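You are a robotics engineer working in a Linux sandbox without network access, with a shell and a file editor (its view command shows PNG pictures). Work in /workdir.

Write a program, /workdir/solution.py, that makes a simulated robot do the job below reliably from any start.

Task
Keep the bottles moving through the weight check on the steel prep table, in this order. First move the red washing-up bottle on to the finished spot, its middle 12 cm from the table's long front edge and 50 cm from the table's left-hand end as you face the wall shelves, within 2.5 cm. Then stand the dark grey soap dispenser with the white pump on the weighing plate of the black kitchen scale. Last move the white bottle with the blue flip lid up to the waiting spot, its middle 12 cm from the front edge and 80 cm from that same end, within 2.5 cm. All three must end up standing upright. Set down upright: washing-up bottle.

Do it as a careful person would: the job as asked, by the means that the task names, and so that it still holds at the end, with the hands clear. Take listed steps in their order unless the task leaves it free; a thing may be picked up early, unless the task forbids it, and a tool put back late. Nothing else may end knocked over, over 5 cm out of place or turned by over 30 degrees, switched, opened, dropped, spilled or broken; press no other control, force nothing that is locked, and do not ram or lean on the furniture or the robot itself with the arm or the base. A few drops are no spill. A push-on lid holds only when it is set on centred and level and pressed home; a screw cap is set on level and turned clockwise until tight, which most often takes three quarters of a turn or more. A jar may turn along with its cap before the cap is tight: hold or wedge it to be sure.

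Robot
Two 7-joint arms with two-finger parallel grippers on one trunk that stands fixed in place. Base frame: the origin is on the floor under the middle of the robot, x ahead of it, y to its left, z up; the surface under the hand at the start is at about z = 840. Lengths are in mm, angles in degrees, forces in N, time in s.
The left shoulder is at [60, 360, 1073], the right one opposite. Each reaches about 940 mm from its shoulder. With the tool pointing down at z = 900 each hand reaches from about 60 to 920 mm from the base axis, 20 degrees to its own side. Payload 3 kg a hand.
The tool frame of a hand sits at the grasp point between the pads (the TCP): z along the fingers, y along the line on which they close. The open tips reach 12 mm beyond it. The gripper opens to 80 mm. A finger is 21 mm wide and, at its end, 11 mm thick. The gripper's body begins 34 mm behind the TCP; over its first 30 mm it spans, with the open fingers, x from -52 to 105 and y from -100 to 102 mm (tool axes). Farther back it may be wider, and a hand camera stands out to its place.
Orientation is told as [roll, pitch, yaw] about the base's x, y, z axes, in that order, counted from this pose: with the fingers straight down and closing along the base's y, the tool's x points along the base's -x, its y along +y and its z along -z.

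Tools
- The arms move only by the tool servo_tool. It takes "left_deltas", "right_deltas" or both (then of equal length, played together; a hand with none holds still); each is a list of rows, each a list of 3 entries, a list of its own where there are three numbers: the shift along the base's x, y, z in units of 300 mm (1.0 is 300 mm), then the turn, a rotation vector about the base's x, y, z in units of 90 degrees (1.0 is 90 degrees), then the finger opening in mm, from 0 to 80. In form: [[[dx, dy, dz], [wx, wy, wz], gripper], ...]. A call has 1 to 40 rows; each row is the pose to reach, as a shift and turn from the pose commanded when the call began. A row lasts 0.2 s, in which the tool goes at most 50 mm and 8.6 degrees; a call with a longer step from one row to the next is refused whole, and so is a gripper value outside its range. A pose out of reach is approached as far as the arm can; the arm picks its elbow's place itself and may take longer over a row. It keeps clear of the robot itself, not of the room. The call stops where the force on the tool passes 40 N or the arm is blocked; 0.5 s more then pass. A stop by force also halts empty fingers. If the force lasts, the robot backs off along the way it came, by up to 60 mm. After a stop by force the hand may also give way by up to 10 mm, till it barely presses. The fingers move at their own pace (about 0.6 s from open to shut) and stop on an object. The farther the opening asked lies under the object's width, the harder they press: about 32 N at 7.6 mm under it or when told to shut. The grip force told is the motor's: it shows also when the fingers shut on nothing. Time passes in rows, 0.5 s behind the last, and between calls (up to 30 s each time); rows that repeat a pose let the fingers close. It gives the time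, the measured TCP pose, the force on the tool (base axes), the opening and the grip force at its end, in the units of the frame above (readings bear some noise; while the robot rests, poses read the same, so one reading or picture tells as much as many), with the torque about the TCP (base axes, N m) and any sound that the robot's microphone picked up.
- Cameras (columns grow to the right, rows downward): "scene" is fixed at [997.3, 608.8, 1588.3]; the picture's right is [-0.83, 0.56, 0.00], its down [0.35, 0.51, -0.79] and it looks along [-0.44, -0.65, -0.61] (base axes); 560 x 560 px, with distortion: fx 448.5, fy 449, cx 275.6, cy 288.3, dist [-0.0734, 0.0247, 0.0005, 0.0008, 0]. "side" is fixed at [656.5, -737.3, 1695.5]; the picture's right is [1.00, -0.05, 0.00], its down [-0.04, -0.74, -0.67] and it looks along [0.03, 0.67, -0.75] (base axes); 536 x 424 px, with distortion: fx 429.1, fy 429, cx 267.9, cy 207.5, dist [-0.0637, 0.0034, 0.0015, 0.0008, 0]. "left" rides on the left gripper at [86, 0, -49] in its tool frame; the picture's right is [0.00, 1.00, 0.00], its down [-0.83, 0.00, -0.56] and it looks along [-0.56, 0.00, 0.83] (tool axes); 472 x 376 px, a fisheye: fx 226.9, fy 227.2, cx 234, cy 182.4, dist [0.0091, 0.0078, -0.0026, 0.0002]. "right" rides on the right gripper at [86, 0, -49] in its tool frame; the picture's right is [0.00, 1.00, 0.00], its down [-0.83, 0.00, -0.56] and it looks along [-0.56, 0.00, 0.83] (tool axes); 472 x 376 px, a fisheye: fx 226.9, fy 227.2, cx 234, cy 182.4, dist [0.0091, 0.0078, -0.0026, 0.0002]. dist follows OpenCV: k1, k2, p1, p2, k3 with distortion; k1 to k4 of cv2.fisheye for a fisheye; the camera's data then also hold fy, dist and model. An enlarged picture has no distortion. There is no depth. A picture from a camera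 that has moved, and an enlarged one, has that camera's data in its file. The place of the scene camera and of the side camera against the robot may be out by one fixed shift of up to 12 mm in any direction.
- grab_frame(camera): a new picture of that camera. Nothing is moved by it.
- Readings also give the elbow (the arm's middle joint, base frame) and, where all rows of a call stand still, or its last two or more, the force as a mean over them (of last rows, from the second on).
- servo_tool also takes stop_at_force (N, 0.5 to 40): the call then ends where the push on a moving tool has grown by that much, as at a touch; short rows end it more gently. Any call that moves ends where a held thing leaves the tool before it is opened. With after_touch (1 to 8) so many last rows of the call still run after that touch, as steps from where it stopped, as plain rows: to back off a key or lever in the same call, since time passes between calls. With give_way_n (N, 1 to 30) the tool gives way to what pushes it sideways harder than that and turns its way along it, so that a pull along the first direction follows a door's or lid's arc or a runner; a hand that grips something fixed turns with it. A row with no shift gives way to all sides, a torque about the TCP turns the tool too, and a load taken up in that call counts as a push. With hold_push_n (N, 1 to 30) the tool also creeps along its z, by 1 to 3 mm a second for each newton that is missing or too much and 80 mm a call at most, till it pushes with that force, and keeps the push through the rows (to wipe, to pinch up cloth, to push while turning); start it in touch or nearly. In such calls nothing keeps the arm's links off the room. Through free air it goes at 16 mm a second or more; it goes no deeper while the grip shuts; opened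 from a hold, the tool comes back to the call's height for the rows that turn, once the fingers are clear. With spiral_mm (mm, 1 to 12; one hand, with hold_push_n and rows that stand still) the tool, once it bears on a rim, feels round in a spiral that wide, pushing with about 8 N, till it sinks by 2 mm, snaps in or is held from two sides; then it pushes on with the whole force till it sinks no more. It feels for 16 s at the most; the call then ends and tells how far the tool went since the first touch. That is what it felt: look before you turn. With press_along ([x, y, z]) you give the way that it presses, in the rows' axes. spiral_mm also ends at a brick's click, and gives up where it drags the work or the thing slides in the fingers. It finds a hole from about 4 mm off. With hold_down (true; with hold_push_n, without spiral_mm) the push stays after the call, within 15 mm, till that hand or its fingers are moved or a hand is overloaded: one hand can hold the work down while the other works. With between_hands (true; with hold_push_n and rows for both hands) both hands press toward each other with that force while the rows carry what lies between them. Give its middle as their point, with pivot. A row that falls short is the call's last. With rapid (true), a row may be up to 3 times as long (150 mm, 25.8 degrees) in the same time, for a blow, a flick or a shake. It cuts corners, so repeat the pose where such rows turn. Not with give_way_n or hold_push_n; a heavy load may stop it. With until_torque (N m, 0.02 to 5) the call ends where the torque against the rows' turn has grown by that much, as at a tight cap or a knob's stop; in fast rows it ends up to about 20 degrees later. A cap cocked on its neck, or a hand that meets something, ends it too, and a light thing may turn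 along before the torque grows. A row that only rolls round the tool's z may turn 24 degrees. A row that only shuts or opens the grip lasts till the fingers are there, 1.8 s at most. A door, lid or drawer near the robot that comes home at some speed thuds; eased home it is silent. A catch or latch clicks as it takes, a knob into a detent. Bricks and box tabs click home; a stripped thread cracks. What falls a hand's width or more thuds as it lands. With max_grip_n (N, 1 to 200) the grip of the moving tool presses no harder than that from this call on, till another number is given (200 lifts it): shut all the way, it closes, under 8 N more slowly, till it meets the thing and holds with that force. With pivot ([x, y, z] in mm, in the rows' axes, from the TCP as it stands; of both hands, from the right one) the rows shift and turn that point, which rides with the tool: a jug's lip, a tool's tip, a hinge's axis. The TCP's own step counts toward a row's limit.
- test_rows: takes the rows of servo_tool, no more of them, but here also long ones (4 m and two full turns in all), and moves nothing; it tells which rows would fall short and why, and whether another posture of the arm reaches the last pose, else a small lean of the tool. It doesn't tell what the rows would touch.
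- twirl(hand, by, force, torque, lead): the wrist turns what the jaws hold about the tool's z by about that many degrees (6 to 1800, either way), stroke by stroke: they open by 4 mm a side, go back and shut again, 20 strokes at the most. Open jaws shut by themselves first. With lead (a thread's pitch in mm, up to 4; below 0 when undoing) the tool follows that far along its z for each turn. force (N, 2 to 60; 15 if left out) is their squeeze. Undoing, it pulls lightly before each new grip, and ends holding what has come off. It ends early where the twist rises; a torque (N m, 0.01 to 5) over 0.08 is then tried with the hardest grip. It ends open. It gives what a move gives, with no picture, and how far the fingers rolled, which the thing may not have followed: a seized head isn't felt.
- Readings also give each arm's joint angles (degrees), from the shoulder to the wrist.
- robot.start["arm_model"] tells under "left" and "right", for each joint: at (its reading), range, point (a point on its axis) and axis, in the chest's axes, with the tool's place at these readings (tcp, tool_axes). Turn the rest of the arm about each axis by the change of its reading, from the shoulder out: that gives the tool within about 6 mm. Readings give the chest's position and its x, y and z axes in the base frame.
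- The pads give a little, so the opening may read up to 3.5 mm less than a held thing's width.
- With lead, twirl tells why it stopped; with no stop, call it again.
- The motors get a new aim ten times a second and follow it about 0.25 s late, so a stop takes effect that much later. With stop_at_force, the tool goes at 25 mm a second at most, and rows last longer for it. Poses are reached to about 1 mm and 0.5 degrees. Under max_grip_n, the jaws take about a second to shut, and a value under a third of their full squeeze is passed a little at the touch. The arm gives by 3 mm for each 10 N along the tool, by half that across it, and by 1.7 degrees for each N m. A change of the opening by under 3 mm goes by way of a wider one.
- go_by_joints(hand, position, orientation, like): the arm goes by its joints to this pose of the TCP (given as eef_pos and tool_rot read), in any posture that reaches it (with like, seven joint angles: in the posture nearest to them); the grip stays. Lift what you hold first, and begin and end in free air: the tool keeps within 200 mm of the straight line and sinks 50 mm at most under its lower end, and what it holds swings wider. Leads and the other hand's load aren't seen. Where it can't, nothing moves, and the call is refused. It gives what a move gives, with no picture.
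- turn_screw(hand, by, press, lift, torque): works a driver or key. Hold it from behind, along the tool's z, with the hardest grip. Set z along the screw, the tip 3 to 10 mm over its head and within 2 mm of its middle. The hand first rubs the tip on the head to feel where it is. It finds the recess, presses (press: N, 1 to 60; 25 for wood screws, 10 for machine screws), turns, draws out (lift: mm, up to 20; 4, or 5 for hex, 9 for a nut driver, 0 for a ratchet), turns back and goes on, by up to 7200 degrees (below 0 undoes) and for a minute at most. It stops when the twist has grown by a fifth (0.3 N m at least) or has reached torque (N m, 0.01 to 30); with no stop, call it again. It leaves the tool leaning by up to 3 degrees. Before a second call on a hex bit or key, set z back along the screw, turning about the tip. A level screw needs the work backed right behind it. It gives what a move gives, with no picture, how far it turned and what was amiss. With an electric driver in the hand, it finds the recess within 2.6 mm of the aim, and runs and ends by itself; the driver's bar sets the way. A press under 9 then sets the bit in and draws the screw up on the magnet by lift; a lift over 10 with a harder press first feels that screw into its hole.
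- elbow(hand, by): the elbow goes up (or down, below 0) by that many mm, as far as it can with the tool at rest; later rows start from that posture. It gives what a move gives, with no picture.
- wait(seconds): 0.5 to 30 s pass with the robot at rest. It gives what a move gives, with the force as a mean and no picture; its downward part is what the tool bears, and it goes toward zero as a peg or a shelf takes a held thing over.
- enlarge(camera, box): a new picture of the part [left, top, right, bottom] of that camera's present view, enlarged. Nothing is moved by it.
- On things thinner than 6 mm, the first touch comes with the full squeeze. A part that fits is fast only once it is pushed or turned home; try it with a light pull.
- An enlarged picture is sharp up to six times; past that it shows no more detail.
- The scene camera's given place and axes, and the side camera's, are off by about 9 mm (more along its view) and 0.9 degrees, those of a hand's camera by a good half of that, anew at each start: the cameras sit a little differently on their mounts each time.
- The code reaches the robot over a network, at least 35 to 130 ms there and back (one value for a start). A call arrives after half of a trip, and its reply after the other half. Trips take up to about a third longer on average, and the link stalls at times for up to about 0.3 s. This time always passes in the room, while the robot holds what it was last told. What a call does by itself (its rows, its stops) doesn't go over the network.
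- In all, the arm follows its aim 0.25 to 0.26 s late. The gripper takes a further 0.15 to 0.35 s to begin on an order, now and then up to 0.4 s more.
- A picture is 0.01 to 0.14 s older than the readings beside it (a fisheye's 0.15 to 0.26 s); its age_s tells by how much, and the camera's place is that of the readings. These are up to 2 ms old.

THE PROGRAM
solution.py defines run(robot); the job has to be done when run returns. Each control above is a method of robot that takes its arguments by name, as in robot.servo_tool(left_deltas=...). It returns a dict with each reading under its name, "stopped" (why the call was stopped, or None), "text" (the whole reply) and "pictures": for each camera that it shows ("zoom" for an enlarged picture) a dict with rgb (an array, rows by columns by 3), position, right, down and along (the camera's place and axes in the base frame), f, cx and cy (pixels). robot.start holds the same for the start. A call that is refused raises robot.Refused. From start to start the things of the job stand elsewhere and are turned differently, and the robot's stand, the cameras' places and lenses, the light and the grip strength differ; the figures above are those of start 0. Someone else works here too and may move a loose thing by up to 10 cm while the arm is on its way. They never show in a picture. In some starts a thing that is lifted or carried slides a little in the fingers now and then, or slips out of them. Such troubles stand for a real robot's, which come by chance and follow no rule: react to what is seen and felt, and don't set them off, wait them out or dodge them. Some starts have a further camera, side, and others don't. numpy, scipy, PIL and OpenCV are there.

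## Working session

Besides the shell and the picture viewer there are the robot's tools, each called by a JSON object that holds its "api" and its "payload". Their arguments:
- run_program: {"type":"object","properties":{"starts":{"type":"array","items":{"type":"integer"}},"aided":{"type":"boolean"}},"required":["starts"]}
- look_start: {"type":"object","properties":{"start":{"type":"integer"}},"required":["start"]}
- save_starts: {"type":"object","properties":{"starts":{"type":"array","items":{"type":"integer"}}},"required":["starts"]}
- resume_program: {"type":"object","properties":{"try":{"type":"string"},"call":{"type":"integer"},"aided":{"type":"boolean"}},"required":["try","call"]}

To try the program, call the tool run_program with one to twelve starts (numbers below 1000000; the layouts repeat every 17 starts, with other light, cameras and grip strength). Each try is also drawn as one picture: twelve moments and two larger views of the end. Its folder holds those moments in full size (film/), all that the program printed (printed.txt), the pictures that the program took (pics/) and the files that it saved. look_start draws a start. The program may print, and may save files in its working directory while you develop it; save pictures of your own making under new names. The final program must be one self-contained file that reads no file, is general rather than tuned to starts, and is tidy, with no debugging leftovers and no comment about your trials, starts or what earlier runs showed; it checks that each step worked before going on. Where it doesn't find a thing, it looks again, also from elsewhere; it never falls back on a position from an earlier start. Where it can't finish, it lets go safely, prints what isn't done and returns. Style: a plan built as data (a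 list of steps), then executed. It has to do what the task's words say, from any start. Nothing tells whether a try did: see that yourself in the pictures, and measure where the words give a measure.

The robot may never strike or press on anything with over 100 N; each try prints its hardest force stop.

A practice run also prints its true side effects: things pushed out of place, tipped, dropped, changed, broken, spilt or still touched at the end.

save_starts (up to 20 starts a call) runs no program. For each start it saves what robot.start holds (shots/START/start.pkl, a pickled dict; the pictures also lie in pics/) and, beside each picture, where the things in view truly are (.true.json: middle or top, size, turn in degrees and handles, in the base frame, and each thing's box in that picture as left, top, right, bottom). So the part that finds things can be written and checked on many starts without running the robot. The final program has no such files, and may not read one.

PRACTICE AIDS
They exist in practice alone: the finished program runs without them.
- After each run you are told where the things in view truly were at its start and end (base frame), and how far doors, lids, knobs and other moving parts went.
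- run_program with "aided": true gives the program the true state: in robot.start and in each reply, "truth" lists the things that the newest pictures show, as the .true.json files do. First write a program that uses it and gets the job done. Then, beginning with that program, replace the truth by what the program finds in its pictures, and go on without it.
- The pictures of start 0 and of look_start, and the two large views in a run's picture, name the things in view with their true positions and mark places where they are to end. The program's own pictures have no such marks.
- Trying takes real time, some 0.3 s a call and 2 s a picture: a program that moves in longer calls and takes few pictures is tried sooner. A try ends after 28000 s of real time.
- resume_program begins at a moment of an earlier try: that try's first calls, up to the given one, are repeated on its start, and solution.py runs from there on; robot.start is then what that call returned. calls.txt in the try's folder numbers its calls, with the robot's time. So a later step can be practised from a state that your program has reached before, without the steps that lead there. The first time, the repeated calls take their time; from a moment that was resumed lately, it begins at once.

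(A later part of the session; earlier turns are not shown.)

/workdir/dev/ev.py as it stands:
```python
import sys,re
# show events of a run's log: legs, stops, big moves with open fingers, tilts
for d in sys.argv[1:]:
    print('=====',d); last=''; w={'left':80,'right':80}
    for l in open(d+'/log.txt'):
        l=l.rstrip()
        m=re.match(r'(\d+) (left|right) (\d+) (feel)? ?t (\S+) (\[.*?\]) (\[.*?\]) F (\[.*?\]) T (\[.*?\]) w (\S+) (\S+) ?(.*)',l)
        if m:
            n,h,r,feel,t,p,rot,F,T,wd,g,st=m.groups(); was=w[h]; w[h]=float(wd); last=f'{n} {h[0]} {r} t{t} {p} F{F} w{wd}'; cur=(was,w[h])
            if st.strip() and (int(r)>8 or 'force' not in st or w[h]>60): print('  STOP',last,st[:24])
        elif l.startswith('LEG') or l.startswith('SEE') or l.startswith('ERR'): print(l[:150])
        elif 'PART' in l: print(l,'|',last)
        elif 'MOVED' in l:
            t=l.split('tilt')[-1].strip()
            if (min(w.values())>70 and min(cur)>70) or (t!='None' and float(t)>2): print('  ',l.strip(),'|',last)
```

{"api": "run_program", "payload": {"starts": [60,63,64,65,66,67,68,69,70,71,72,73]}}

```text
start 60: the program ran to its end; ended at 334 s after 165 calls; force stops 0; side effects: none; picture: runs/020_start60/film.png
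truly, at the start (base frame, mm): washing-up liquid middle [550.0, 87.0, 952.0], turned 0.0 degrees; front of the prep table top [640.0, -130.0, 840.0], turned 0.0 degrees; grey soap dispenser middle [715.0, -186.0, 912.0], turned 56.0 degrees; kitchen scale pan top [918.0, -140.0, 858.0], turned -90.0 degrees; cream cleaner middle [562.0, -371.0, 943.0], turned 0.0 degrees; cream cleaner flip lid middle [562.0, -371.0, 1050.0], turned to -0.0 degrees (shut 0.0, open 150.0); soap pump middle [718.0, -192.0, 1006.0], slid to -0.0 (shut 0.0, open 13.0); scrubbing brush middle [849.0, 97.0, 882.0], turned 80.0 degrees; kitchen scale tare button middle [814.0, -195.0, 859.0], slid to -0.0 (shut 0.0, open 2.0); sink plug middle [830.0, 290.0, 858.0], turned 0.0 degrees
truly, at the end (base frame, mm): washing-up liquid middle [632.0, 237.0, 952.0], turned 0.0 degrees; front of the prep table top [640.0, -130.0, 840.0], turned 0.0 degrees; grey soap dispenser middle [920.0, -142.0, 930.0], turned 52.0 degrees; kitchen scale pan top [918.0, -140.0, 858.0], turned -90.0 degrees; cream cleaner middle [631.0, -64.0, 943.0], turned -3.0 degrees
truly, parts that move: cream cleaner flip lid turns from 0 (shut) to 150 (open) degrees: -0 at the start, -0 to 0.4 on the way, -0 at the end; soap pump slides from 0 (shut) to 13 (open) mm: -0 at the start, -0 to -0 on the way, -0 at the end; kitchen scale tare button slides from 0 (shut) to 2 (open) mm: -0 at the start, -0 to -0 on the way, -0 at the end; spray bottle trigger turns from 0 (shut) to 20 (open) degrees: -0 at the start, -0 to -0 on the way, -0 at the end
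Done: the red washing-up bottle stands on the finished spot, 2 mm from its middle.
Done: the soap dispenser stands on the scale's weighing plate, 2 mm from its middle.
Done: the white bottle stands on the waiting spot, 2 mm from its middle.
calls 165 legs 5 t 334.0 real 637

start 63: the program ran to its end; ended at 263 s after 117 calls; force stops 0; side effects: none; picture: runs/020_start63/film.png
truly, at the start (base frame, mm): washing-up liquid middle [644.0, 100.0, 952.0], turned 0.0 degrees; front of the prep table top [690.0, -180.0, 840.0], turned 0.0 degrees; grey soap dispenser middle [672.0, -396.0, 912.0], turned -170.0 degrees; kitchen scale pan top [968.0, -190.0, 858.0], turned -90.0 degrees; cream cleaner middle [585.0, -200.0, 943.0], turned 0.0 degrees; cream cleaner flip lid middle [585.0, -200.0, 1050.0], turned to -0.0 degrees (shut 0.0, open 150.0); soap pump middle [674.0, -390.0, 1006.0], slid to -0.0 (shut 0.0, open 13.0)
truly, at the end (base frame, mm): washing-up liquid middle [679.0, 186.0, 952.0], turned 0.0 degrees; front of the prep table top [690.0, -180.0, 840.0], turned 0.0 degrees; grey soap dispenser middle [942.0, -190.0, 930.0], turned -155.0 degrees; kitchen scale pan top [968.0, -190.0, 858.0], turned -90.0 degrees; cream cleaner middle [679.0, -113.0, 943.0], turned 0.0 degrees
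truly, parts that move: cream cleaner flip lid turns from 0 (shut) to 150 (open) degrees: -0 at the start, -0 to 0.2 on the way, -0 at the end; soap pump slides from 0 (shut) to 13 (open) mm: -0 at the start, -0 to -0 on the way, -0 at the end; kitchen scale tare button slides from 0 (shut) to 2 (open) mm: -0 at the start, -0 to -0 on the way, -0 at the end; spray bottle trigger turns from 0 (shut) to 20 (open) degrees: -0 at the start, -0 to -0 on the way, -0 at the end
Done: the red washing-up bottle stands on the finished spot, 1 mm from its middle.
Done: the soap dispenser stands on the scale's weighing plate, 27 mm from its middle.
Done: the white bottle stands on the waiting spot, 1 mm from its middle.
calls 117 legs 3 t 262.6 real 538

start 64: the program ran to its end; ended at 297 s after 138 calls; force stops 0; side effects: none; picture: runs/020_start64/film.png
truly, at the start (base frame, mm): washing-up liquid middle [568.0, 40.0, 952.0], turned 0.0 degrees; front of the prep table top [640.0, -180.0, 840.0], turned 0.0 degrees; grey soap dispenser middle [589.0, -78.0, 912.0], turned 20.0 degrees; kitchen scale pan top [918.0, -190.0, 858.0], turned -90.0 degrees; cream cleaner middle [572.0, -324.0, 943.0], turned 0.0 degrees; cream cleaner flip lid middle [572.0, -324.0, 1050.0], turned to -0.0 degrees (shut 0.0, open 150.0); soap pump middle [588.0, -85.0, 1006.0], slid to -0.0 (shut 0.0, open 13.0); sink plug middle [830.0, 240.0, 858.0], turned 0.0 degrees; scrubbing brush middle [849.0, 47.0, 882.0], turned 80.0 degrees; sponge middle [910.0, 180.0, 856.0]
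truly, at the end (base frame, mm): washing-up liquid middle [629.0, 190.0, 952.0], turned 0.0 degrees; front of the prep table top [640.0, -180.0, 840.0], turned 0.0 degrees; grey soap dispenser middle [919.0, -189.0, 930.0], turned 94.0 degrees; kitchen scale pan top [918.0, -190.0, 858.0], turned -90.0 degrees; cream cleaner middle [633.0, -109.0, 943.0], turned 0.0 degrees
truly, parts that move: cream cleaner flip lid turns from 0 (shut) to 150 (open) degrees: -0 at the start, -0 to -0 on the way, -0 at the end; soap pump slides from 0 (shut) to 13 (open) mm: -0 at the start, -0 to -0 on the way, -0 at the end; kitchen scale tare button slides from 0 (shut) to 2 (open) mm: -0 at the start, -0 to -0 on the way, -0 at the end; spray bottle trigger turns from 0 (shut) to 20 (open) degrees: -0 at the start, -0 to -0 on the way, -0 at the end
Done: the red washing-up bottle stands on the finished spot, 3 mm from its middle.
Done: the soap dispenser stands on the scale's weighing plate, 1 mm from its middle.
Done: the white bottle stands on the waiting spot, 3 mm from its middle.
calls 138 legs 4 t 297.3 real 600

start 65: the program ran to its end; ended at 385 s after 187 calls; force stops 0; side effects: none; picture: runs/020_start65/film.png
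truly, at the start (base frame, mm): washing-up liquid middle [576.0, 179.0, 952.0], turned 0.0 degrees; front of the prep table top [640.0, -130.0, 840.0], turned 0.0 degrees; grey soap dispenser middle [567.0, -264.0, 912.0], turned -170.0 degrees; kitchen scale pan top [918.0, -140.0, 858.0], turned -90.0 degrees; cream cleaner middle [675.0, -287.0, 943.0], turned 0.0 degrees; cream cleaner flip lid middle [675.0, -287.0, 1050.0], turned to -0.0 degrees (shut 0.0, open 150.0); soap pump middle [569.0, -258.0, 1006.0], slid to -0.0 (shut 0.0, open 13.0); tomato middle [870.0, -380.0, 869.0], turned 0.0 degrees; kitchen scale tare button middle [814.0, -195.0, 859.0], slid to -0.0 (shut 0.0, open 2.0); tomato middle [870.0, -470.0, 869.0], turned 80.0 degrees; scrubbing brush middle [849.0, 97.0, 882.0], turned 80.0 degrees; sink plug middle [830.0, 290.0, 858.0], turned 0.0 degrees
truly, at the end (base frame, mm): washing-up liquid middle [625.0, 236.0, 952.0], turned 0.0 degrees; front of the prep table top [640.0, -130.0, 840.0], turned 0.0 degrees; grey soap dispenser middle [916.0, -142.0, 930.0], turned 175.0 degrees; kitchen scale pan top [918.0, -140.0, 858.0], turned -90.0 degrees; cream cleaner middle [627.0, -64.0, 943.0], turned 5.0 degrees
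truly, parts that move: cream cleaner flip lid turns from 0 (shut) to 150 (open) degrees: -0 at the start, -0 to 0.4 on the way, -0 at the end; soap pump slides from 0 (shut) to 13 (open) mm: -0 at the start, -0 to -0 on the way, -0 at the end; kitchen scale tare button slides from 0 (shut) to 2 (open) mm: -0 at the start, -0 to -0 on the way, -0 at the end; spray bottle trigger turns from 0 (shut) to 20 (open) degrees: -0 at the start, -0 to -0 on the way, -0 at the end
Done: the red washing-up bottle stands on the finished spot, 5 mm from its middle.
Done: the soap dispenser stands on the scale's weighing plate, 3 mm from its middle.
Done: the white bottle stands on the waiting spot, 3 mm from its middle.
calls 187 legs 6 t 384.8 real 712

start 66: the program ran to its end; ended at 347 s after 160 calls; force stops 0; side effects: none; picture: runs/020_start66/film.png
truly, at the start (base frame, mm): washing-up liquid middle [611.0, 82.0, 952.0], turned 0.0 degrees; front of the prep table top [690.0, -180.0, 840.0], turned 0.0 degrees; grey soap dispenser middle [632.0, -305.0, 912.0], turned 25.0 degrees; kitchen scale pan top [968.0, -190.0, 858.0], turned -90.0 degrees; cream cleaner middle [805.0, -320.0, 943.0], turned 0.0 degrees; soap pump middle [632.0, -312.0, 1006.0], slid to -0.0 (shut 0.0, open 13.0); cream cleaner flip lid middle [805.0, -320.0, 1050.0], turned to -0.0 degrees (shut 0.0, open 150.0); sink plug middle [880.0, 240.0, 858.0], turned 0.0 degrees; scrubbing brush middle [899.0, 47.0, 882.0], turned 80.0 degrees; sponge middle [960.0, 180.0, 856.0]
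truly, at the end (base frame, mm): washing-up liquid middle [675.0, 183.0, 952.0], turned 0.0 degrees; front of the prep table top [690.0, -180.0, 840.0], turned 0.0 degrees; grey soap dispenser middle [954.0, -193.0, 930.0], turned 114.0 degrees; kitchen scale pan top [968.0, -190.0, 858.0], turned -90.0 degrees; cream cleaner middle [675.0, -117.0, 943.0], turned 2.0 degrees
truly, parts that move: soap pump slides from 0 (shut) to 13 (open) mm: -0 at the start, -0 to -0 on the way, -0 at the end; cream cleaner flip lid turns from 0 (shut) to 150 (open) degrees: -0 at the start, -0 to 0.1 on the way, -0 at the end; kitchen scale tare button slides from 0 (shut) to 2 (open) mm: -0 at the start, -0 to -0 on the way, -0 at the end; spray bottle trigger turns from 0 (shut) to 20 (open) degrees: -0 at the start, -0 to -0 on the way, -0 at the end
Done: the red washing-up bottle stands on the finished spot, 5 mm from its middle.
Done: the soap dispenser stands on the scale's weighing plate, 16 mm from its middle.
Done: the white bottle stands on the waiting spot, 4 mm from its middle.
calls 160 legs 5 t 347.0 real 623

start 67: the program ran to its end; ended at 431 s after 211 calls; force stops 0; side effects: none; picture: runs/020_start67/film.png
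truly, at the start (base frame, mm): washing-up liquid middle [718.0, -50.0, 952.0], turned 0.0 degrees; front of the prep table top [640.0, -130.0, 840.0], turned 0.0 degrees; grey soap dispenser middle [639.0, 61.0, 912.0], turned -78.0 degrees; kitchen scale pan top [918.0, -140.0, 858.0], turned -90.0 degrees; cream cleaner middle [692.0, -312.0, 943.0], turned 0.0 degrees; cream cleaner flip lid middle [692.0, -312.0, 1050.0], turned to -0.0 degrees (shut 0.0, open 150.0); soap pump middle [633.0, 63.0, 1006.0], slid to -0.0 (shut 0.0, open 13.0); scrubbing brush middle [849.0, 97.0, 882.0], turned 80.0 degrees; kitchen scale tare button middle [814.0, -195.0, 859.0], slid to -0.0 (shut 0.0, open 2.0); sink plug middle [830.0, 290.0, 858.0], turned 0.0 degrees; tomato middle [870.0, -380.0, 869.0], turned 0.0 degrees; sponge middle [910.0, 230.0, 856.0]; tomato middle [870.0, -470.0, 869.0], turned 80.0 degrees
truly, at the end (base frame, mm): washing-up liquid middle [634.0, 240.0, 952.0], turned 1.0 degrees; front of the prep table top [640.0, -130.0, 840.0], turned 0.0 degrees; grey soap dispenser middle [919.0, -141.0, 930.0], turned 180.0 degrees; kitchen scale pan top [918.0, -140.0, 858.0], turned -90.0 degrees; cream cleaner middle [632.0, -63.0, 943.0], turned 1.0 degrees
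truly, parts that move: cream cleaner flip lid turns from 0 (shut) to 150 (open) degrees: -0 at the start, -0 to 0.1 on the way, -0 at the end; soap pump slides from 0 (shut) to 13 (open) mm: -0 at the start, -0 to 0.5 on the way, -0 at the end; kitchen scale tare button slides from 0 (shut) to 2 (open) mm: -0 at the start, -0 to -0 on the way, -0 at the end; spray bottle trigger turns from 0 (shut) to 20 (open) degrees: -0 at the start, -0 to -0 on the way, -0 at the end
Done: the red washing-up bottle stands on the finished spot, 3 mm from its middle.
Done: the soap dispenser stands on the scale's weighing plate, 1 mm from its middle.
Done: the white bottle stands on the waiting spot, 2 mm from its middle.
calls 211 legs 7 t 430.5 real 779

start 68: the program ran to its end; ended at 257 s after 118 calls; force stops 0; side effects: none; picture: runs/020_start68/film.png
truly, at the start (base frame, mm): washing-up liquid middle [627.0, 286.0, 952.0], turned 0.0 degrees; front of the prep table top [640.0, -180.0, 840.0], turned 0.0 degrees; grey soap dispenser middle [687.0, -107.0, 912.0], turned 130.0 degrees; kitchen scale pan top [918.0, -190.0, 858.0], turned -90.0 degrees; cream cleaner middle [536.0, -447.0, 943.0], turned 0.0 degrees; cream cleaner flip lid middle [536.0, -447.0, 1050.0], turned to -0.0 degrees (shut 0.0, open 150.0); soap pump middle [693.0, -105.0, 1006.0], slid to -0.0 (shut 0.0, open 13.0); kitchen scale tare button middle [814.0, -245.0, 859.0], slid to -0.0 (shut 0.0, open 2.0); tomato middle [870.0, -430.0, 869.0], turned 0.0 degrees; sink plug middle [830.0, 240.0, 858.0], turned 0.0 degrees
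truly, at the end (base frame, mm): washing-up liquid middle [626.0, 187.0, 952.0], turned 0.0 degrees; front of the prep table top [640.0, -180.0, 840.0], turned 0.0 degrees; grey soap dispenser middle [916.0, -191.0, 930.0], turned 130.0 degrees; kitchen scale pan top [918.0, -190.0, 858.0], turned -90.0 degrees; cream cleaner middle [628.0, -113.0, 943.0], turned 1.0 degrees
truly, parts that move: cream cleaner flip lid turns from 0 (shut) to 150 (open) degrees: -0 at the start, -0 to 0.4 on the way, -0 at the end; soap pump slides from 0 (shut) to 13 (open) mm: -0 at the start, -0 to 0.1 on the way, -0 at the end; kitchen scale tare button slides from 0 (shut) to 2 (open) mm: -0 at the start, -0 to -0 on the way, -0 at the end; spray bottle trigger turns from 0 (shut) to 20 (open) degrees: -0 at the start, -0 to -0 on the way, -0 at the end
Done: the red washing-up bottle stands on the finished spot, 3 mm from its middle.
Done: the soap dispenser stands on the scale's weighing plate, 3 mm from its middle.
Done: the white bottle stands on the waiting spot, 2 mm from its middle.
calls 118 legs 3 t 256.6 real 562

start 69: the program ran to its end; ended at 272 s after 119 calls; force stops 0; side effects: none; picture: runs/020_start69/film.png
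truly, at the start (base frame, mm): washing-up liquid middle [548.0, -68.0, 952.0], turned 0.0 degrees; front of the prep table top [640.0, -130.0, 840.0], turned 0.0 degrees; grey soap dispenser middle [613.0, -150.0, 912.0], turned -169.0 degrees; kitchen scale pan top [918.0, -140.0, 858.0], turned -90.0 degrees; cream cleaner middle [698.0, -400.0, 943.0], turned 0.0 degrees; soap pump middle [615.0, -144.0, 1006.0], slid to -0.0 (shut 0.0, open 13.0); cream cleaner flip lid middle [698.0, -400.0, 1050.0], turned to -0.0 degrees (shut 0.0, open 150.0); sink plug middle [830.0, 290.0, 858.0], turned 0.0 degrees; scrubbing brush middle [849.0, 97.0, 882.0], turned 80.0 degrees; sponge middle [910.0, 230.0, 856.0]
truly, at the end (base frame, mm): washing-up liquid middle [630.0, 236.0, 952.0], turned 0.0 degrees; front of the prep table top [640.0, -130.0, 840.0], turned 0.0 degrees; grey soap dispenser middle [922.0, -142.0, 930.0], turned 176.0 degrees; kitchen scale pan top [918.0, -140.0, 858.0], turned -90.0 degrees; cream cleaner middle [633.0, -65.0, 943.0], turned 2.0 degrees
truly, parts that move: soap pump slides from 0 (shut) to 13 (open) mm: -0 at the start, -0 to -0 on the way, -0 at the end; cream cleaner flip lid turns from 0 (shut) to 150 (open) degrees: -0 at the start, -0 to 0.4 on the way, -0 at the end; kitchen scale tare button slides from 0 (shut) to 2 (open) mm: -0 at the start, -0 to -0 on the way, -0 at the end; spray bottle trigger turns from 0 (shut) to 20 (open) degrees: -0 at the start, -0 to -0 on the way, -0 at the end
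Done: the red washing-up bottle stands on the finished spot, 3 mm from its middle.
Done: the soap dispenser stands on the scale's weighing plate, 2 mm from its middle.
Done: the white bottle stands on the waiting spot, 1 mm from its middle.
calls 119 legs 3 t 272.4 real 549

start 70: the program ran to its end; ended at 346 s after 184 calls; force stops 0; side effects: none; picture: runs/020_start70/film.png
truly, at the start (base frame, mm): washing-up liquid middle [763.0, 278.0, 952.0], turned 0.0 degrees; front of the prep table top [690.0, -130.0, 840.0], turned 0.0 degrees; grey soap dispenser middle [752.0, -67.0, 912.0], turned 91.0 degrees; kitchen scale pan top [968.0, -140.0, 858.0], turned -90.0 degrees; cream cleaner middle [669.0, -363.0, 943.0], turned 0.0 degrees; cream cleaner flip lid middle [669.0, -363.0, 1050.0], turned to -0.0 degrees (shut 0.0, open 150.0); soap pump middle [758.0, -70.0, 1006.0], slid to -0.0 (shut 0.0, open 13.0); kitchen scale tare button middle [864.0, -195.0, 859.0], slid to -0.0 (shut 0.0, open 2.0)
truly, at the end (base frame, mm): washing-up liquid middle [679.0, 239.0, 952.0], turned 0.0 degrees; front of the prep table top [690.0, -130.0, 840.0], turned 0.0 degrees; grey soap dispenser middle [947.0, -143.0, 930.0], turned 91.0 degrees; kitchen scale pan top [968.0, -140.0, 858.0], turned -90.0 degrees; cream cleaner middle [677.0, -59.0, 943.0], turned -4.0 degrees
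truly, parts that move: cream cleaner flip lid turns from 0 (shut) to 150 (open) degrees: -0 at the start, -0 to 0.4 on the way, -0 at the end; soap pump slides from 0 (shut) to 13 (open) mm: -0 at the start, -0 to -0 on the way, -0 at the end; kitchen scale tare button slides from 0 (shut) to 2 (open) mm: -0 at the start, -0 to -0 on the way, -0 at the end; spray bottle trigger turns from 0 (shut) to 20 (open) degrees: -0 at the start, -0 to -0 on the way, -0 at the end
Done: the red washing-up bottle stands on the finished spot, 1 mm from its middle.
Done: the soap dispenser stands on the scale's weighing plate, 21 mm from its middle.
Done: the white bottle stands on the waiting spot, 3 mm from its middle.
calls 184 legs 7 t 345.5 real 638

start 71: the program ran to its end; ended at 296 s after 135 calls; force stops 0; side effects: none; picture: runs/020_start71/film.png
truly, at the start (base frame, mm): washing-up liquid middle [693.0, 365.0, 952.0], turned 0.0 degrees; front of the prep table top [640.0, -80.0, 840.0], turned 0.0 degrees; grey soap dispenser middle [723.0, 44.0, 912.0], turned -109.0 degrees; kitchen scale pan top [918.0, -90.0, 858.0], turned -90.0 degrees; cream cleaner middle [731.0, -180.0, 943.0], turned 0.0 degrees; cream cleaner flip lid middle [731.0, -180.0, 1050.0], turned to -0.0 degrees (shut 0.0, open 150.0); soap pump middle [718.0, 49.0, 1006.0], slid to -0.0 (shut 0.0, open 13.0); kitchen scale tare button middle [814.0, -145.0, 859.0], slid to -0.0 (shut 0.0, open 2.0); scrubbing brush middle [849.0, 147.0, 882.0], turned 80.0 degrees; kitchen scale middle [900.0, -90.0, 849.0], turned -90.0 degrees
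truly, at the end (base frame, mm): washing-up liquid middle [631.0, 289.0, 952.0], turned 0.0 degrees; front of the prep table top [640.0, -80.0, 840.0], turned 0.0 degrees; grey soap dispenser middle [903.0, -93.0, 930.0], turned -169.0 degrees; kitchen scale pan top [918.0, -90.0, 858.0], turned -90.0 degrees; cream cleaner middle [633.0, -11.0, 943.0], turned 1.0 degrees
truly, parts that move: cream cleaner flip lid turns from 0 (shut) to 150 (open) degrees: -0 at the start, -0 to 0.3 on the way, -0 at the end; soap pump slides from 0 (shut) to 13 (open) mm: -0 at the start, -0 to 0.1 on the way, -0 at the end; kitchen scale tare button slides from 0 (shut) to 2 (open) mm: -0 at the start, -0 to -0 on the way, -0 at the end; spray bottle trigger turns from 0 (shut) to 20 (open) degrees: -0 at the start, -0 to -0 on the way, -0 at the end
Done: the red washing-up bottle stands on the finished spot, 1 mm from its middle.
Done: the soap dispenser stands on the scale's weighing plate, 18 mm from its middle.
Done: the white bottle stands on the waiting spot, 2 mm from its middle.
calls 135 legs 4 t 296.4 real 570

start 72: the program ran to its end; ended at 421 s after 186 calls; force stops 0; side effects: none; picture: runs/020_start72/film.png
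truly, at the start (base frame, mm): washing-up liquid middle [672.0, -32.0, 952.0], turned 0.0 degrees; front of the prep table top [640.0, -130.0, 840.0], turned 0.0 degrees; grey soap dispenser middle [615.0, -143.0, 912.0], turned 34.0 degrees; kitchen scale pan top [918.0, -140.0, 858.0], turned -90.0 degrees; cream cleaner middle [602.0, -328.0, 943.0], turned 0.0 degrees; cream cleaner flip lid middle [602.0, -328.0, 1050.0], turned to -0.0 degrees (shut 0.0, open 150.0); soap pump middle [616.0, -150.0, 1006.0], slid to -0.0 (shut 0.0, open 13.0); kitchen scale tare button middle [814.0, -195.0, 859.0], slid to -0.0 (shut 0.0, open 2.0); tomato middle [870.0, -380.0, 869.0], turned 0.0 degrees; tomato middle [870.0, -470.0, 869.0], turned 80.0 degrees
truly, at the end (base frame, mm): washing-up liquid middle [633.0, 239.0, 952.0], turned 0.0 degrees; front of the prep table top [640.0, -130.0, 840.0], turned 0.0 degrees; grey soap dispenser middle [920.0, -141.0, 930.0], turned 110.0 degrees; kitchen scale pan top [918.0, -140.0, 858.0], turned -90.0 degrees; cream cleaner middle [633.0, -61.0, 943.0], turned -1.0 degrees
truly, parts that move: cream cleaner flip lid turns from 0 (shut) to 150 (open) degrees: -0 at the start, -0 to 0.4 on the way, 0 at the end; soap pump slides from 0 (shut) to 13 (open) mm: -0 at the start, -0 to -0 on the way, -0 at the end; kitchen scale tare button slides from 0 (shut) to 2 (open) mm: -0 at the start, -0 to -0 on the way, -0 at the end; spray bottle trigger turns from 0 (shut) to 20 (open) degrees: -0 at the start, -0 to -0 on the way, -0 at the end
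Done: the red washing-up bottle stands on the finished spot, 2 mm from its middle.
Done: the soap dispenser stands on the scale's weighing plate, 1 mm from its middle.
Done: the white bottle stands on the waiting spot, 3 mm from its middle.
calls 186 legs 6 t 421.4 real 763

start 73: the program ran to its end; ended at 315 s after 135 calls; force stops 0; side effects: none; picture: runs/020_start73/film.png
truly, at the start (base frame, mm): washing-up liquid middle [658.0, -39.0, 952.0], turned 0.0 degrees; front of the prep table top [640.0, -130.0, 840.0], turned 0.0 degrees; grey soap dispenser middle [688.0, -335.0, 912.0], turned 45.0 degrees; kitchen scale pan top [918.0, -140.0, 858.0], turned -90.0 degrees; cream cleaner middle [554.0, -375.0, 943.0], turned 0.0 degrees; cream cleaner flip lid middle [554.0, -375.0, 1050.0], turned to -0.0 degrees (shut 0.0, open 150.0); soap pump middle [690.0, -341.0, 1006.0], slid to -0.0 (shut 0.0, open 13.0); scrubbing brush middle [849.0, 97.0, 882.0], turned 80.0 degrees; kitchen scale tare button middle [814.0, -195.0, 859.0], slid to -0.0 (shut 0.0, open 2.0); tomato middle [870.0, -380.0, 869.0], turned 0.0 degrees; sink plug middle [830.0, 290.0, 858.0], turned 0.0 degrees; tomato middle [870.0, -470.0, 869.0], turned 80.0 degrees; sponge middle [910.0, 230.0, 856.0]; lemon middle [870.0, -560.0, 872.0], turned 160.0 degrees; steel pan middle [920.0, -470.0, 890.0], turned -90.0 degrees; tomato middle [960.0, -390.0, 870.0], turned 40.0 degrees
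truly, at the end (base frame, mm): washing-up liquid middle [631.0, 246.0, 952.0], turned 0.0 degrees; front of the prep table top [640.0, -130.0, 840.0], turned 0.0 degrees; grey soap dispenser middle [916.0, -140.0, 930.0], turned 45.0 degrees; kitchen scale pan top [918.0, -140.0, 858.0], turned -90.0 degrees; cream cleaner middle [632.0, -53.0, 943.0], turned -6.0 degrees
truly, parts that move: cream cleaner flip lid turns from 0 (shut) to 150 (open) degrees: -0 at the start, -0 to 0.3 on the way, -0 at the end; soap pump slides from 0 (shut) to 13 (open) mm: -0 at the start, -0 to -0 on the way, -0 at the end; kitchen scale tare button slides from 0 (shut) to 2 (open) mm: -0 at the start, -0 to -0 on the way, -0 at the end; spray bottle trigger turns from 0 (shut) to 20 (open) degrees: -0 at the start, -0 to -0 on the way, -0 at the end
Done: the red washing-up bottle stands on the finished spot, 4 mm from its middle.
Done: the soap dispenser stands on the scale's weighing plate, 2 mm from its middle.
Done: the white bottle stands on the waiting spot, 3 mm from its middle.
calls 135 legs 4 t 314.6 real 586
```

```bash
cd /workdir && python3 dev/ev.py runs/020_start* | grep -v -E "STOP .* r 1[12] .*(1003|1004|1005)\." | cut -c1-140; grep -h "see cal" runs/020_*/log.txt | awk '{print $NF}' | sort | tr '\n' ' '
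```

```text
===== runs/020_start60
LEG ('red w', 'left', 0, 314, [[550, 85, -2], [565, 85, -2], [630, 237, -2]]) 0.9s
  STOP 25 l 24 t77.9 [615.4, 198.7, 1051.0] F[-0.8, 1.3, 2.3] w30.4 stopped in row 20 (left 
LEG ('red w', 'left', 0, 45, [[616, 198, 0], [630, 237, 0]]) 1.0s
LEG ('soap ', 'right', 42, 353, [[716, -188, -15], [791, -128, -15], [921, -142, -15]]) 1.0s
  STOP 82 r 12 t175.9 [920.9, -142.0, 1006.0] F[0.5, -0.9, -3.3] w26.9 stopped in row 5 (right 
LEG ('white', 'right', 0, 402, [[563, -373, 43], [578, -373, 43], [631, -63, 43]]) 0.4s
  STOP 111 r 40 t227.0 [566.5, -368.5, 1045.2] F[0.1, 0.5, -6.6] w39.3 stopped in row 2 (right 
LEG ('white', 'right', 0, 368, [[566, -369, 41], [626, -234, 41], [631, -63, 41]]) 0.4s
===== runs/020_start63
LEG ('red w', 'left', 0, 109, [[644, 98, -2], [679, 185, -2]]) 0.9s
LEG ('soap ', 'right', 42, 806, [[670, -399, 27], [820, -189, 42], [895, -174, 42], [940, -189, 42]]) 3.5s
LEG ('white', 'right', 0, 487, [[584, -202, 43], [614, -202, 43], [679, -115, 43]]) 0.2s
===== runs/020_start64
LEG ('red w', 'left', 0, 196, [[568, 40, 0], [631, 189, 0]]) 1.0s
LEG ('soap ', 'right', 0, 1076, [[589, -78, 80], [709, -168, 155]]) 2.7s
LEG ('soap ', 'right', 42, 306, [[711, -166, -21], [919, -190, -21]]) 1.4s
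LEG ('white', 'right', 0, 256, [[572, -324, -45], [631, -111, -45]]) 0.3s
===== runs/020_start65
LEG ('red w', 'left', 0, 89, [[572, 177, 0], [626, 236, 0]]) 1.3s
LEG ('white', 'right', 0, 153, [[673, -289, -45], [673, -334, -45], [616, -394, -45]]) 15.9s
LEG ('soap ', 'right', 0, 1114, [[564, -267, 74], [669, -147, 59]]) 2.9s
LEG ('soap ', 'right', 42, 339, [[670, -147, 57], [835, -132, 57], [914, -143, 57]]) 1.1s
  STOP 100 r 25 t215.0 [766.2, -138.5, 1014.7] F[0.2, 0.3, -4.4] w26.5 stopped in row 7 (right 
  STOP 105 r 14 t227.0 [914.6, -143.3, 1009.1] F[0.2, -0.2, -2.3] w26.3 stopped in row 7 (right 
LEG ('white', 'right', 0, 349, [[615, -395, -41], [626, -64, -41]]) 0.5s
  STOP 134 r 40 t286.5 [621.4, -214.6, 1045.5] F[0.5, -0.5, -7.2] w39.2 stopped in row 24 (right
LEG ('white', 'right', 0, 166, [[619, -216, -41], [626, -64, -41]]) 0.3s
===== runs/020_start66
LEG ('red w', 'left', 0, 173, [[607, 79, 0], [676, 183, 0]]) 2.3s
LEG ('soap ', 'right', 0, 1181, [[628, -309, -92], [733, -204, -17]]) 7.1s
LEG ('soap ', 'right', 50, 407, [[731, -206, -17], [836, -176, -17], [911, -176, -17], [957, -191, -17]]) 0.9s
SEE ALARM between_fingers soap  [ 39. 634.] -0.0
LEG ('soap ', 'right', 42, 381, [[728, -209, -18], [863, -164, -18], [954, -194, -3]]) 1.2s
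LEG ('white', 'right', 0, 494, [[802, -323, -43], [787, -323, -43], [674, -117, -43]]) 0.3s
===== runs/020_start67
LEG ('red w', 'left', 20, 506, [[720, -50, -92], [735, 10, -92], [735, 130, -92], [633, 238, -92]]) 0.7s
  STOP 28 l 40 t77.3 [722.1, -33.7, 1050.5] F[-0.3, -0.5, -0.4] w30.9 stopped in row 4 (left h
LEG ('red w', 'left', 20, 471, [[722, -34, -92], [737, 26, -92], [737, 131, -92], [633, 238, -92]]) 2.0s
SEE ALARM between_fingers red w [ 34. 669.] 0.15
LEG ('red w', 'left', 20, 483, [[724, -31, -105], [739, 44, -105], [724, 149, -105], [633, 238, -105]]) 0.6s
LEG ('soap ', 'left', 0, 1182, [[641, 61, -18], [701, 1, -108]]) 2.9s
LEG ('soap ', 'right', 42, 476, [[701, 1, 44], [731, -104, 44], [911, -134, 44], [917, -142, 44]]) 1.7s
  STOP 134 r 12 t280.6 [730.1, -103.8, 1015.0] F[-1.3, 0.0, -2.0] w25.0 stopped in row 2 (right 
SEE follow soap  (722, -113, 178, 840) moved 12 q 0.53 0s
LEG ('soap ', 'right', 42, 253, [[722, -113, 45], [902, -128, 45], [917, -142, 45]]) 0.9s
LEG ('white', 'right', 0, 284, [[691, -312, -43], [632, -62, -43]]) 0.3s
===== runs/020_start68
LEG ('red w', 'left', 0, 99, [[625, 285, 4], [627, 187, 4]]) 0.8s
LEG ('soap ', 'right', 30, 372, [[686, -108, 12], [746, -168, 12], [917, -190, 12]]) 1.4s
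  STOP 65 r 12 t148.9 [916.8, -190.2, 1006.7] F[0.7, 0.6, -1.3] w26.7 stopped in row 6 (right 
LEG ('white', 'right', 0, 706, [[536, -449, -45], [566, -449, -45], [626, -224, -45], [629, -113, -45]]) 0.5s
===== runs/020_start69
LEG ('red w', 'left', 0, 514, [[549, -70, -13], [594, -40, -13], [632, 234, -13]]) 1.6s
LEG ('soap ', 'right', 42, 464, [[614, -153, 59], [839, -123, 44], [920, -144, 44]]) 1.6s
LEG ('white', 'right', 0, 373, [[699, -402, -43], [632, -66, -43]]) 0.3s
===== runs/020_start70
LEG ('red w', 'left', 0, 104, [[761, 279, 2], [678, 240, 2]]) 1.5s
  STOP 25 l 12 t73.1 [724.0, 259.4, 1051.8] F[0.3, 0.1, 0.7] w31.2 stopped in row 7 (left h
LEG ('red w', 'left', 0, 56, [[723, 259, -2], [678, 240, -2]]) 1.1s
LEG ('soap ', 'right', 50, 415, [[748, -68, 17], [778, -113, 17], [959, -143, 17]]) 0.9s
LEG ('soap ', 'right', 42, 459, [[750, -68, 4], [780, -113, 4], [945, -143, 4]]) 2.7s
LEG ('white', 'right', 0, 322, [[666, -365, -45], [677, -60, -45]]) 0.4s
  STOP 129 r 38 t258.9 [674.2, -114.3, 1048.0] F[-0.6, 0.8, -0.6] w41.7 stopped in row 33 (right
LEG ('white', 'right', 0, 63, [[673, -113, 45], [677, -60, 45]]) 0.3s
LEG ('white', 'right', 0, 62, [[675, -114, 43], [677, -60, 43]]) 0.2s
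===== runs/020_start71
LEG ('red w', 'left', 0, 102, [[692, 365, 0], [631, 288, 0]]) 1.9s
LEG ('white', 'right', 0, 154, [[731, -183, -45], [621, -232, -45]]) 7.6s
LEG ('soap ', 'right', 30, 612, [[722, 41, 89], [737, -64, 29], [902, -94, 29]]) 1.2s
  STOP 83 r 12 t189.4 [902.4, -94.0, 1006.8] F[0.4, 1.1, -2.2] w26.7 stopped in row 6 (right 
LEG ('white', 'right', 0, 244, [[622, -235, -45], [631, -12, -45]]) 0.3s
===== runs/020_start72
LEG ('red w', 'left', 0, 292, [[673, -32, 0], [633, 237, 0]]) 0.4s
  STOP 25 l 35 t76.2 [661.3, 39.7, 1051.2] F[0.2, 1.0, 1.4] w32.0 stopped in row 11 (left 
LEG ('red w', 'left', 0, 210, [[661, 40, 0], [633, 237, 0]]) 1.3s
  STOP 42 l 25 t102.5 [643.8, 159.3, 1050.4] F[0.4, -0.6, -4.6] w30.1 stopped in row 17 (left 
LEG ('red w', 'left', 0, 87, [[644, 159, -4], [633, 237, -4]]) 0.5s
LEG ('soap ', 'left', 0, 963, [[616, -142, -84], [631, -127, -9]]) 2.1s
LEG ('soap ', 'right', 42, 349, [[630, -127, -9], [855, -127, -9], [920, -141, -9]]) 1.8s
LEG ('white', 'right', 0, 284, [[602, -326, 43], [633, -63, 43]]) 0.3s
===== runs/020_start73
LEG ('red w', 'left', 0, 300, [[658, -38, 2], [629, 245, 2]]) 3.0s
LEG ('white', 'right', 0, 264, [[554, -377, 43], [569, -377, 43], [622, -495, 43]]) 8.6s
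LEG ('soap ', 'right', 42, 513, [[687, -337, -27], [732, -172, -27], [792, -127, -27], [916, -141, -27]]) 2.4s
LEG ('white', 'right', 0, 452, [[622, -494, 41], [630, -55, 41]]) 0.4s
0.66 0.67 0.68 0.7 0.7 0.72 0.72 0.73 0.73 0.73 0.73 0.73 0.73 0.74 0.74 0.74 0.74 0.74 0.74 0.75 0.75 0.75 0.76 0.79 
```

```bash
cd /workdir && f() { awk "/^$2 /,/^$3 /" runs/$1/log.txt | grep -v grab_frame | cut -c1-200; }; echo 67; f 020_start67 126 143; echo 70; sed -n "/LEG ('soap ', 'right', 50/,/LEG ('soap ', 'right', 42/p" runs/020_start70/log.txt | cut -c1-200; sed -n "/LEG ('white', 'right', 0, 63/,/LEG ('white', 'right', 0, 62/p" runs/020_start70/log.txt | cut -c1-200; echo 66;  sed -n "/LEG ('soap ', 'right', 50/,/ALARM/p" runs/020_start66/log.txt | cut -c1-200
```

```text
67
126 wait [-0.3, 0.0, 0.9] [0.7, -0.2, -3.8] 80.0 26.7
127 right 14 feel t 272.0 [731.1, -103.6, 996.2] [-0.1, -42.3, 44.4] F [0.7, -0.2, -3.5] T [-0.01, 0.0, -0.02] w 26.7 41.7   
128 wait [-0.7, -0.8, -0.2] [-0.3, -0.9, -4.5] 80.0 26.7
129 right 5 feel t 274.8 [731.3, -104.5, 986.3] [0.0, -42.2, 44.3] F [-0.9, 0.8, -3.1] T [0.04, 0.03, -0.03] w 26.7 41.6 stopped in row 5 (right hand): the force on the tool changed by as much as was 
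130 right 3  t 276.0 [731.2, -103.8, 1014.6] [-0.5, -41.9, 44.7] F [1.2, -0.6, 1.2] T [0.02, 0.01, 0.03] w 25.4 42.1   
131 wait [-0.2, 0.4, 0.2] [0.8, -0.5, -1.1] 80.0 25.0
132 wait [0.4, 0.0, 0.4] [-0.1, 0.4, -1.6] 80.0 25.0
133 wait [0.0, -0.2, -0.4] [0.0, 0.0, -2.6] 80.0 25.0
134 right 12 feel t 280.6 [730.1, -103.8, 1015.0] [-0.3, -41.9, 44.5] F [-1.3, 0.0, -2.0] T [0.04, 0.05, 0.03] w 25.0 41.7 stopped in row 2 (right hand): the force on the tool changed by as much as wa
135 right 3  t 282.6 [730.4, -103.7, 1015.3] [-0.2, -42.0, 44.4] F [0.0, 0.0, -0.5] T [0.01, 0.03, 0.04] w 80.1 0.0   
136 right 4  t 284.0 [697.8, -136.6, 1065.6] [-0.2, -42.0, 44.4] F [0.5, 0.3, -0.3] T [-0.02, 0.01, 0.02] w 80.1 0.0   
137 wait [0.1, 0.2, -0.1] [-0.5, -0.7, -0.3] 80.0 80.1
SEE follow soap  (722, -113, 178, 840) moved 12 q 0.53 0s
139 right 3  t 286.8 [699.3, -137.2, 1151.8] [-0.2, -41.9, 44.4] F [-0.5, -0.3, 0.1] T [0.04, -0.01, 0.0] w 80.1 0.1   
WORLD {'prep ': (515, 739, 0, 840), 'kitch': (899, -142, 0, 840), 'red w': (636, 239, 2, 840), 'white': (691, -312, 0, 840), 'soap ': (722, -113, 178, 840)}
LEG ('soap ', 'right', 42, 253, [[722, -113, 45], [902, -128, 45], [917, -142, 45]]) 0.9s
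140 right 3  t 288.8 [689.9, -146.6, 1150.5] [-0.2, -42.0, 44.9] F [-0.1, 0.1, -0.8] T [0.01, -0.01, -0.01] w 80.1 0.0   
141 wait [0.1, -0.5, 0.1] [-0.3, 0.1, 0.8] 80.0 80.1
see follow soap  (721, -113, -180, 840) moved 1 q 0.66 0s
143 right 6 feel t 295.6 [688.7, -145.9, 1038.7] [-0.2, -42.0, 45.5] F [1.0, -0.2, -0.2] T [0.01, 0.01, 0.03] w 80.1 0.0   
70
LEG ('soap ', 'right', 50, 415, [[748, -68, 17], [778, -113, 17], [959, -143, 17]]) 0.9s
63 right 12  t 133.5 [696.4, -82.2, 1154.2] [-0.2, -50.0, 16.9] F [-0.1, 0.4, 0.1] T [-0.02, 0.0, -0.03] w 80.2 0.1   
64 wait [0.0, -1.1, -0.2] [-0.7, 0.3, 0.2] 79.7 80.2
65 grab_frame {'camera': 'right'}
see follow soap  (750, -68, 92, 840) moved 2 q 0.60 0s
66 right 7 feel t 140.4 [700.2, -86.0, 1029.7] [-0.1, -50.1, 17.3] F [-0.5, -0.5, -0.6] T [-0.02, -0.01, -0.02] w 80.2 0.1   
67 wait [-0.2, 0.0, -0.6] [-0.1, -0.3, 0.2] 79.7 80.2
68 grab_frame {'camera': 'right'}
see follow soap  (751, -67, 92, 840) moved 1 q 0.62 0s
69 right 6 feel t 145.4 [752.0, -67.4, 984.8] [-0.1, -50.1, 17.3] F [-0.3, -0.6, 0.3] T [-0.03, -0.02, 0.03] w 80.2 0.1   
70 wait [-0.4, 0.4, 0.1] [-0.5, 0.2, 0.8] 79.7 80.2
71 grab_frame {'camera': 'right'}
see between_fingers soap  0.18
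72 right 3  t 148.4 [751.9, -67.0, 985.0] [-0.2, -50.1, 17.4] F [-0.7, 0.7, 0.3] T [-0.09, 0.02, 0.0] w 27.3 25.4   
73 right 3  t 149.6 [751.2, -67.5, 994.3] [-0.1, -49.9, 17.2] F [1.2, 0.1, 0.8] T [0.08, -0.05, 0.04] w 26.5 25.0   
74 wait [0.7, 0.0, 0.1] [1.0, 0.4, -0.6] 79.7 26.5
75 wait [0.5, -0.3, 0.5] [-1.9, -0.8, 0.0] 79.7 26.5
76 right 3  t 153.9 [751.3, -67.7, 994.3] [-0.1, -50.0, 17.2] F [0.9, 0.1, 0.4] T [0.02, 0.01, 0.0] w 79.8 0.0   
77 right 4  t 155.3 [700.0, -82.8, 1039.5] [-0.1, -50.0, 17.2] F [0.3, 0.3, 0.8] T [-0.05, -0.04, 0.0] w 79.8 0.0   
78 wait [1.0, 0.6, -0.3] [-0.1, 1.2, 0.6] 79.7 79.8
79 grab_frame {'camera': 'right'}
see follow soap  (750, -68, 92, 840) moved 1 q 0.62 0s
80 right 4  t 158.1 [700.1, -82.0, 1156.3] [-0.1, -49.8, 17.2] F [0.0, -0.6, -1.1] T [0.02, -0.04, -0.02] w 79.8 0.0   
WORLD {'prep ': (560, 741, 0, 840), 'kitch': (943, -142, 0, 840), 'red w': (678, 239, 2, 840), 'white': (666, -364, 0, 840), 'soap ': (750, -68, 92, 840)}
LEG ('soap ', 'right', 42, 459, [[750, -68, 4], [780, -113, 4], [945, -143, 4]]) 2.7s
LEG ('white', 'right', 0, 63, [[673, -113, 45], [677, -60, 45]]) 0.3s
137 right 15  t 270.7 [673.5, -114.0, 1109.7] [0.0, 0.2, 45.0] F [1.4, 0.1, 0.0] T [-0.03, 0.0, 0.01] w 79.8 0.0   
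138 wait [0.3, -0.6, -0.4] [-0.4, 0.7, -0.5] 79.7 79.8
139 grab_frame {'camera': 'right'}
see follow white (675, -115, 0, 840) moved 3 q 0.51 0s
140 right 6 feel t 275.7 [675.0, -116.2, 1036.0] [0.0, 0.2, 44.9] F [-0.6, 0.0, -0.3] T [-0.01, -0.01, 0.01] w 79.8 0.1   
141 wait [-0.3, 0.1, 0.3] [-0.4, -0.6, -0.2] 79.7 79.8
142 grab_frame {'camera': 'right'}
see between_fingers white 0.37
143 right 3  t 278.7 [674.7, -116.0, 1036.2] [0.0, 0.2, 44.9] F [0.1, 0.4, -0.1] T [0.0, 0.01, 0.03] w 40.9 24.1   
144 right 2  t 279.7 [675.0, -115.7, 1043.1] [0.1, 0.3, 44.9] F [-0.6, 0.3, -8.0] T [-0.01, 0.08, -0.02] w 40.9 24.4   
145 wait [0.8, -0.2, 0.2] [-0.6, 0.0, 1.2] 79.7 39.5
146 wait [-0.1, 0.3, 0.3] [-0.6, 0.7, 2.8] 79.7 39.5
147 right 3  t 283.6 [675.2, -115.3, 1045.5] [-0.1, 0.0, 45.0] F [0.0, 0.0, 0.3] T [0.04, -0.01, 0.02] w 79.2 0.0   
148 right 4  t 285.0 [676.7, -116.6, 1116.0] [-0.1, -0.1, 45.0] F [0.6, -0.4, -0.3] T [0.02, -0.01, 0.03] w 79.2 0.0   
149 wait [0.4, 0.8, -0.6] [0.2, 1.0, -0.1] 79.7 79.2
150 grab_frame {'camera': 'right'}
see follow white (675, -114, -2, 840) moved 2 q 0.52 0s
151 right 1  t 287.1 [676.6, -116.3, 1115.8] [-0.1, 0.0, 45.0] F [-0.6, -0.8, 0.1] T [0.0, 0.02, 0.0] w 79.2 0.0   
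WORLD {'prep ': (560, 741, 0, 840), 'kitch': (944, -142, 0, 840), 'red w': (678, 239, -2, 840), 'white': (675, -114, -2, 840), 'soap ': (940, -144, 92, 858)}
LEG ('white', 'right', 0, 62, [[675, -114, 43], [677, -60, 43]]) 0.2s
66
LEG ('soap ', 'right', 50, 407, [[731, -206, -17], [836, -176, -17], [911, -176, -17], [957, -191, -17]]) 0.9s
66 right 10  t 153.9 [680.7, -187.7, 1154.9] [-0.2, -50.1, -17.0] F [0.6, -0.2, -0.1] T [0.03, 0.02, 0.0] w 80.0 0.1   
67 wait [-0.1, 0.6, 0.5] [0.5, 0.6, 0.9] 79.8 80.0
68 grab_frame {'camera': 'right'}
see follow soap  (730, -206, 101, 840) moved 1 q 0.53 0s
69 right 7 feel t 161.1 [679.4, -189.4, 1030.6] [-0.2, -50.1, -17.0] F [-1.0, -0.2, 0.1] T [-0.01, 0.02, -0.01] w 80.0 0.0   
70 wait [0.0, 0.1, -0.2] [-0.4, -0.9, 0.9] 79.8 80.0
71 grab_frame {'camera': 'right'}
see follow soap  (732, -208, 101, 840) moved 3 q 0.51 0s
72 right 6 feel t 166.3 [732.1, -207.5, 985.7] [-0.3, -50.0, -16.9] F [-0.1, 0.7, -0.6] T [0.01, -0.01, 0.0] w 80.0 0.1   
73 wait [0.7, 0.6, -0.5] [0.5, -0.4, -0.2] 79.8 80.0
74 grab_frame {'camera': 'right'}
SEE ALARM between_fingers soap  [ 39. 634.] -0.0
```

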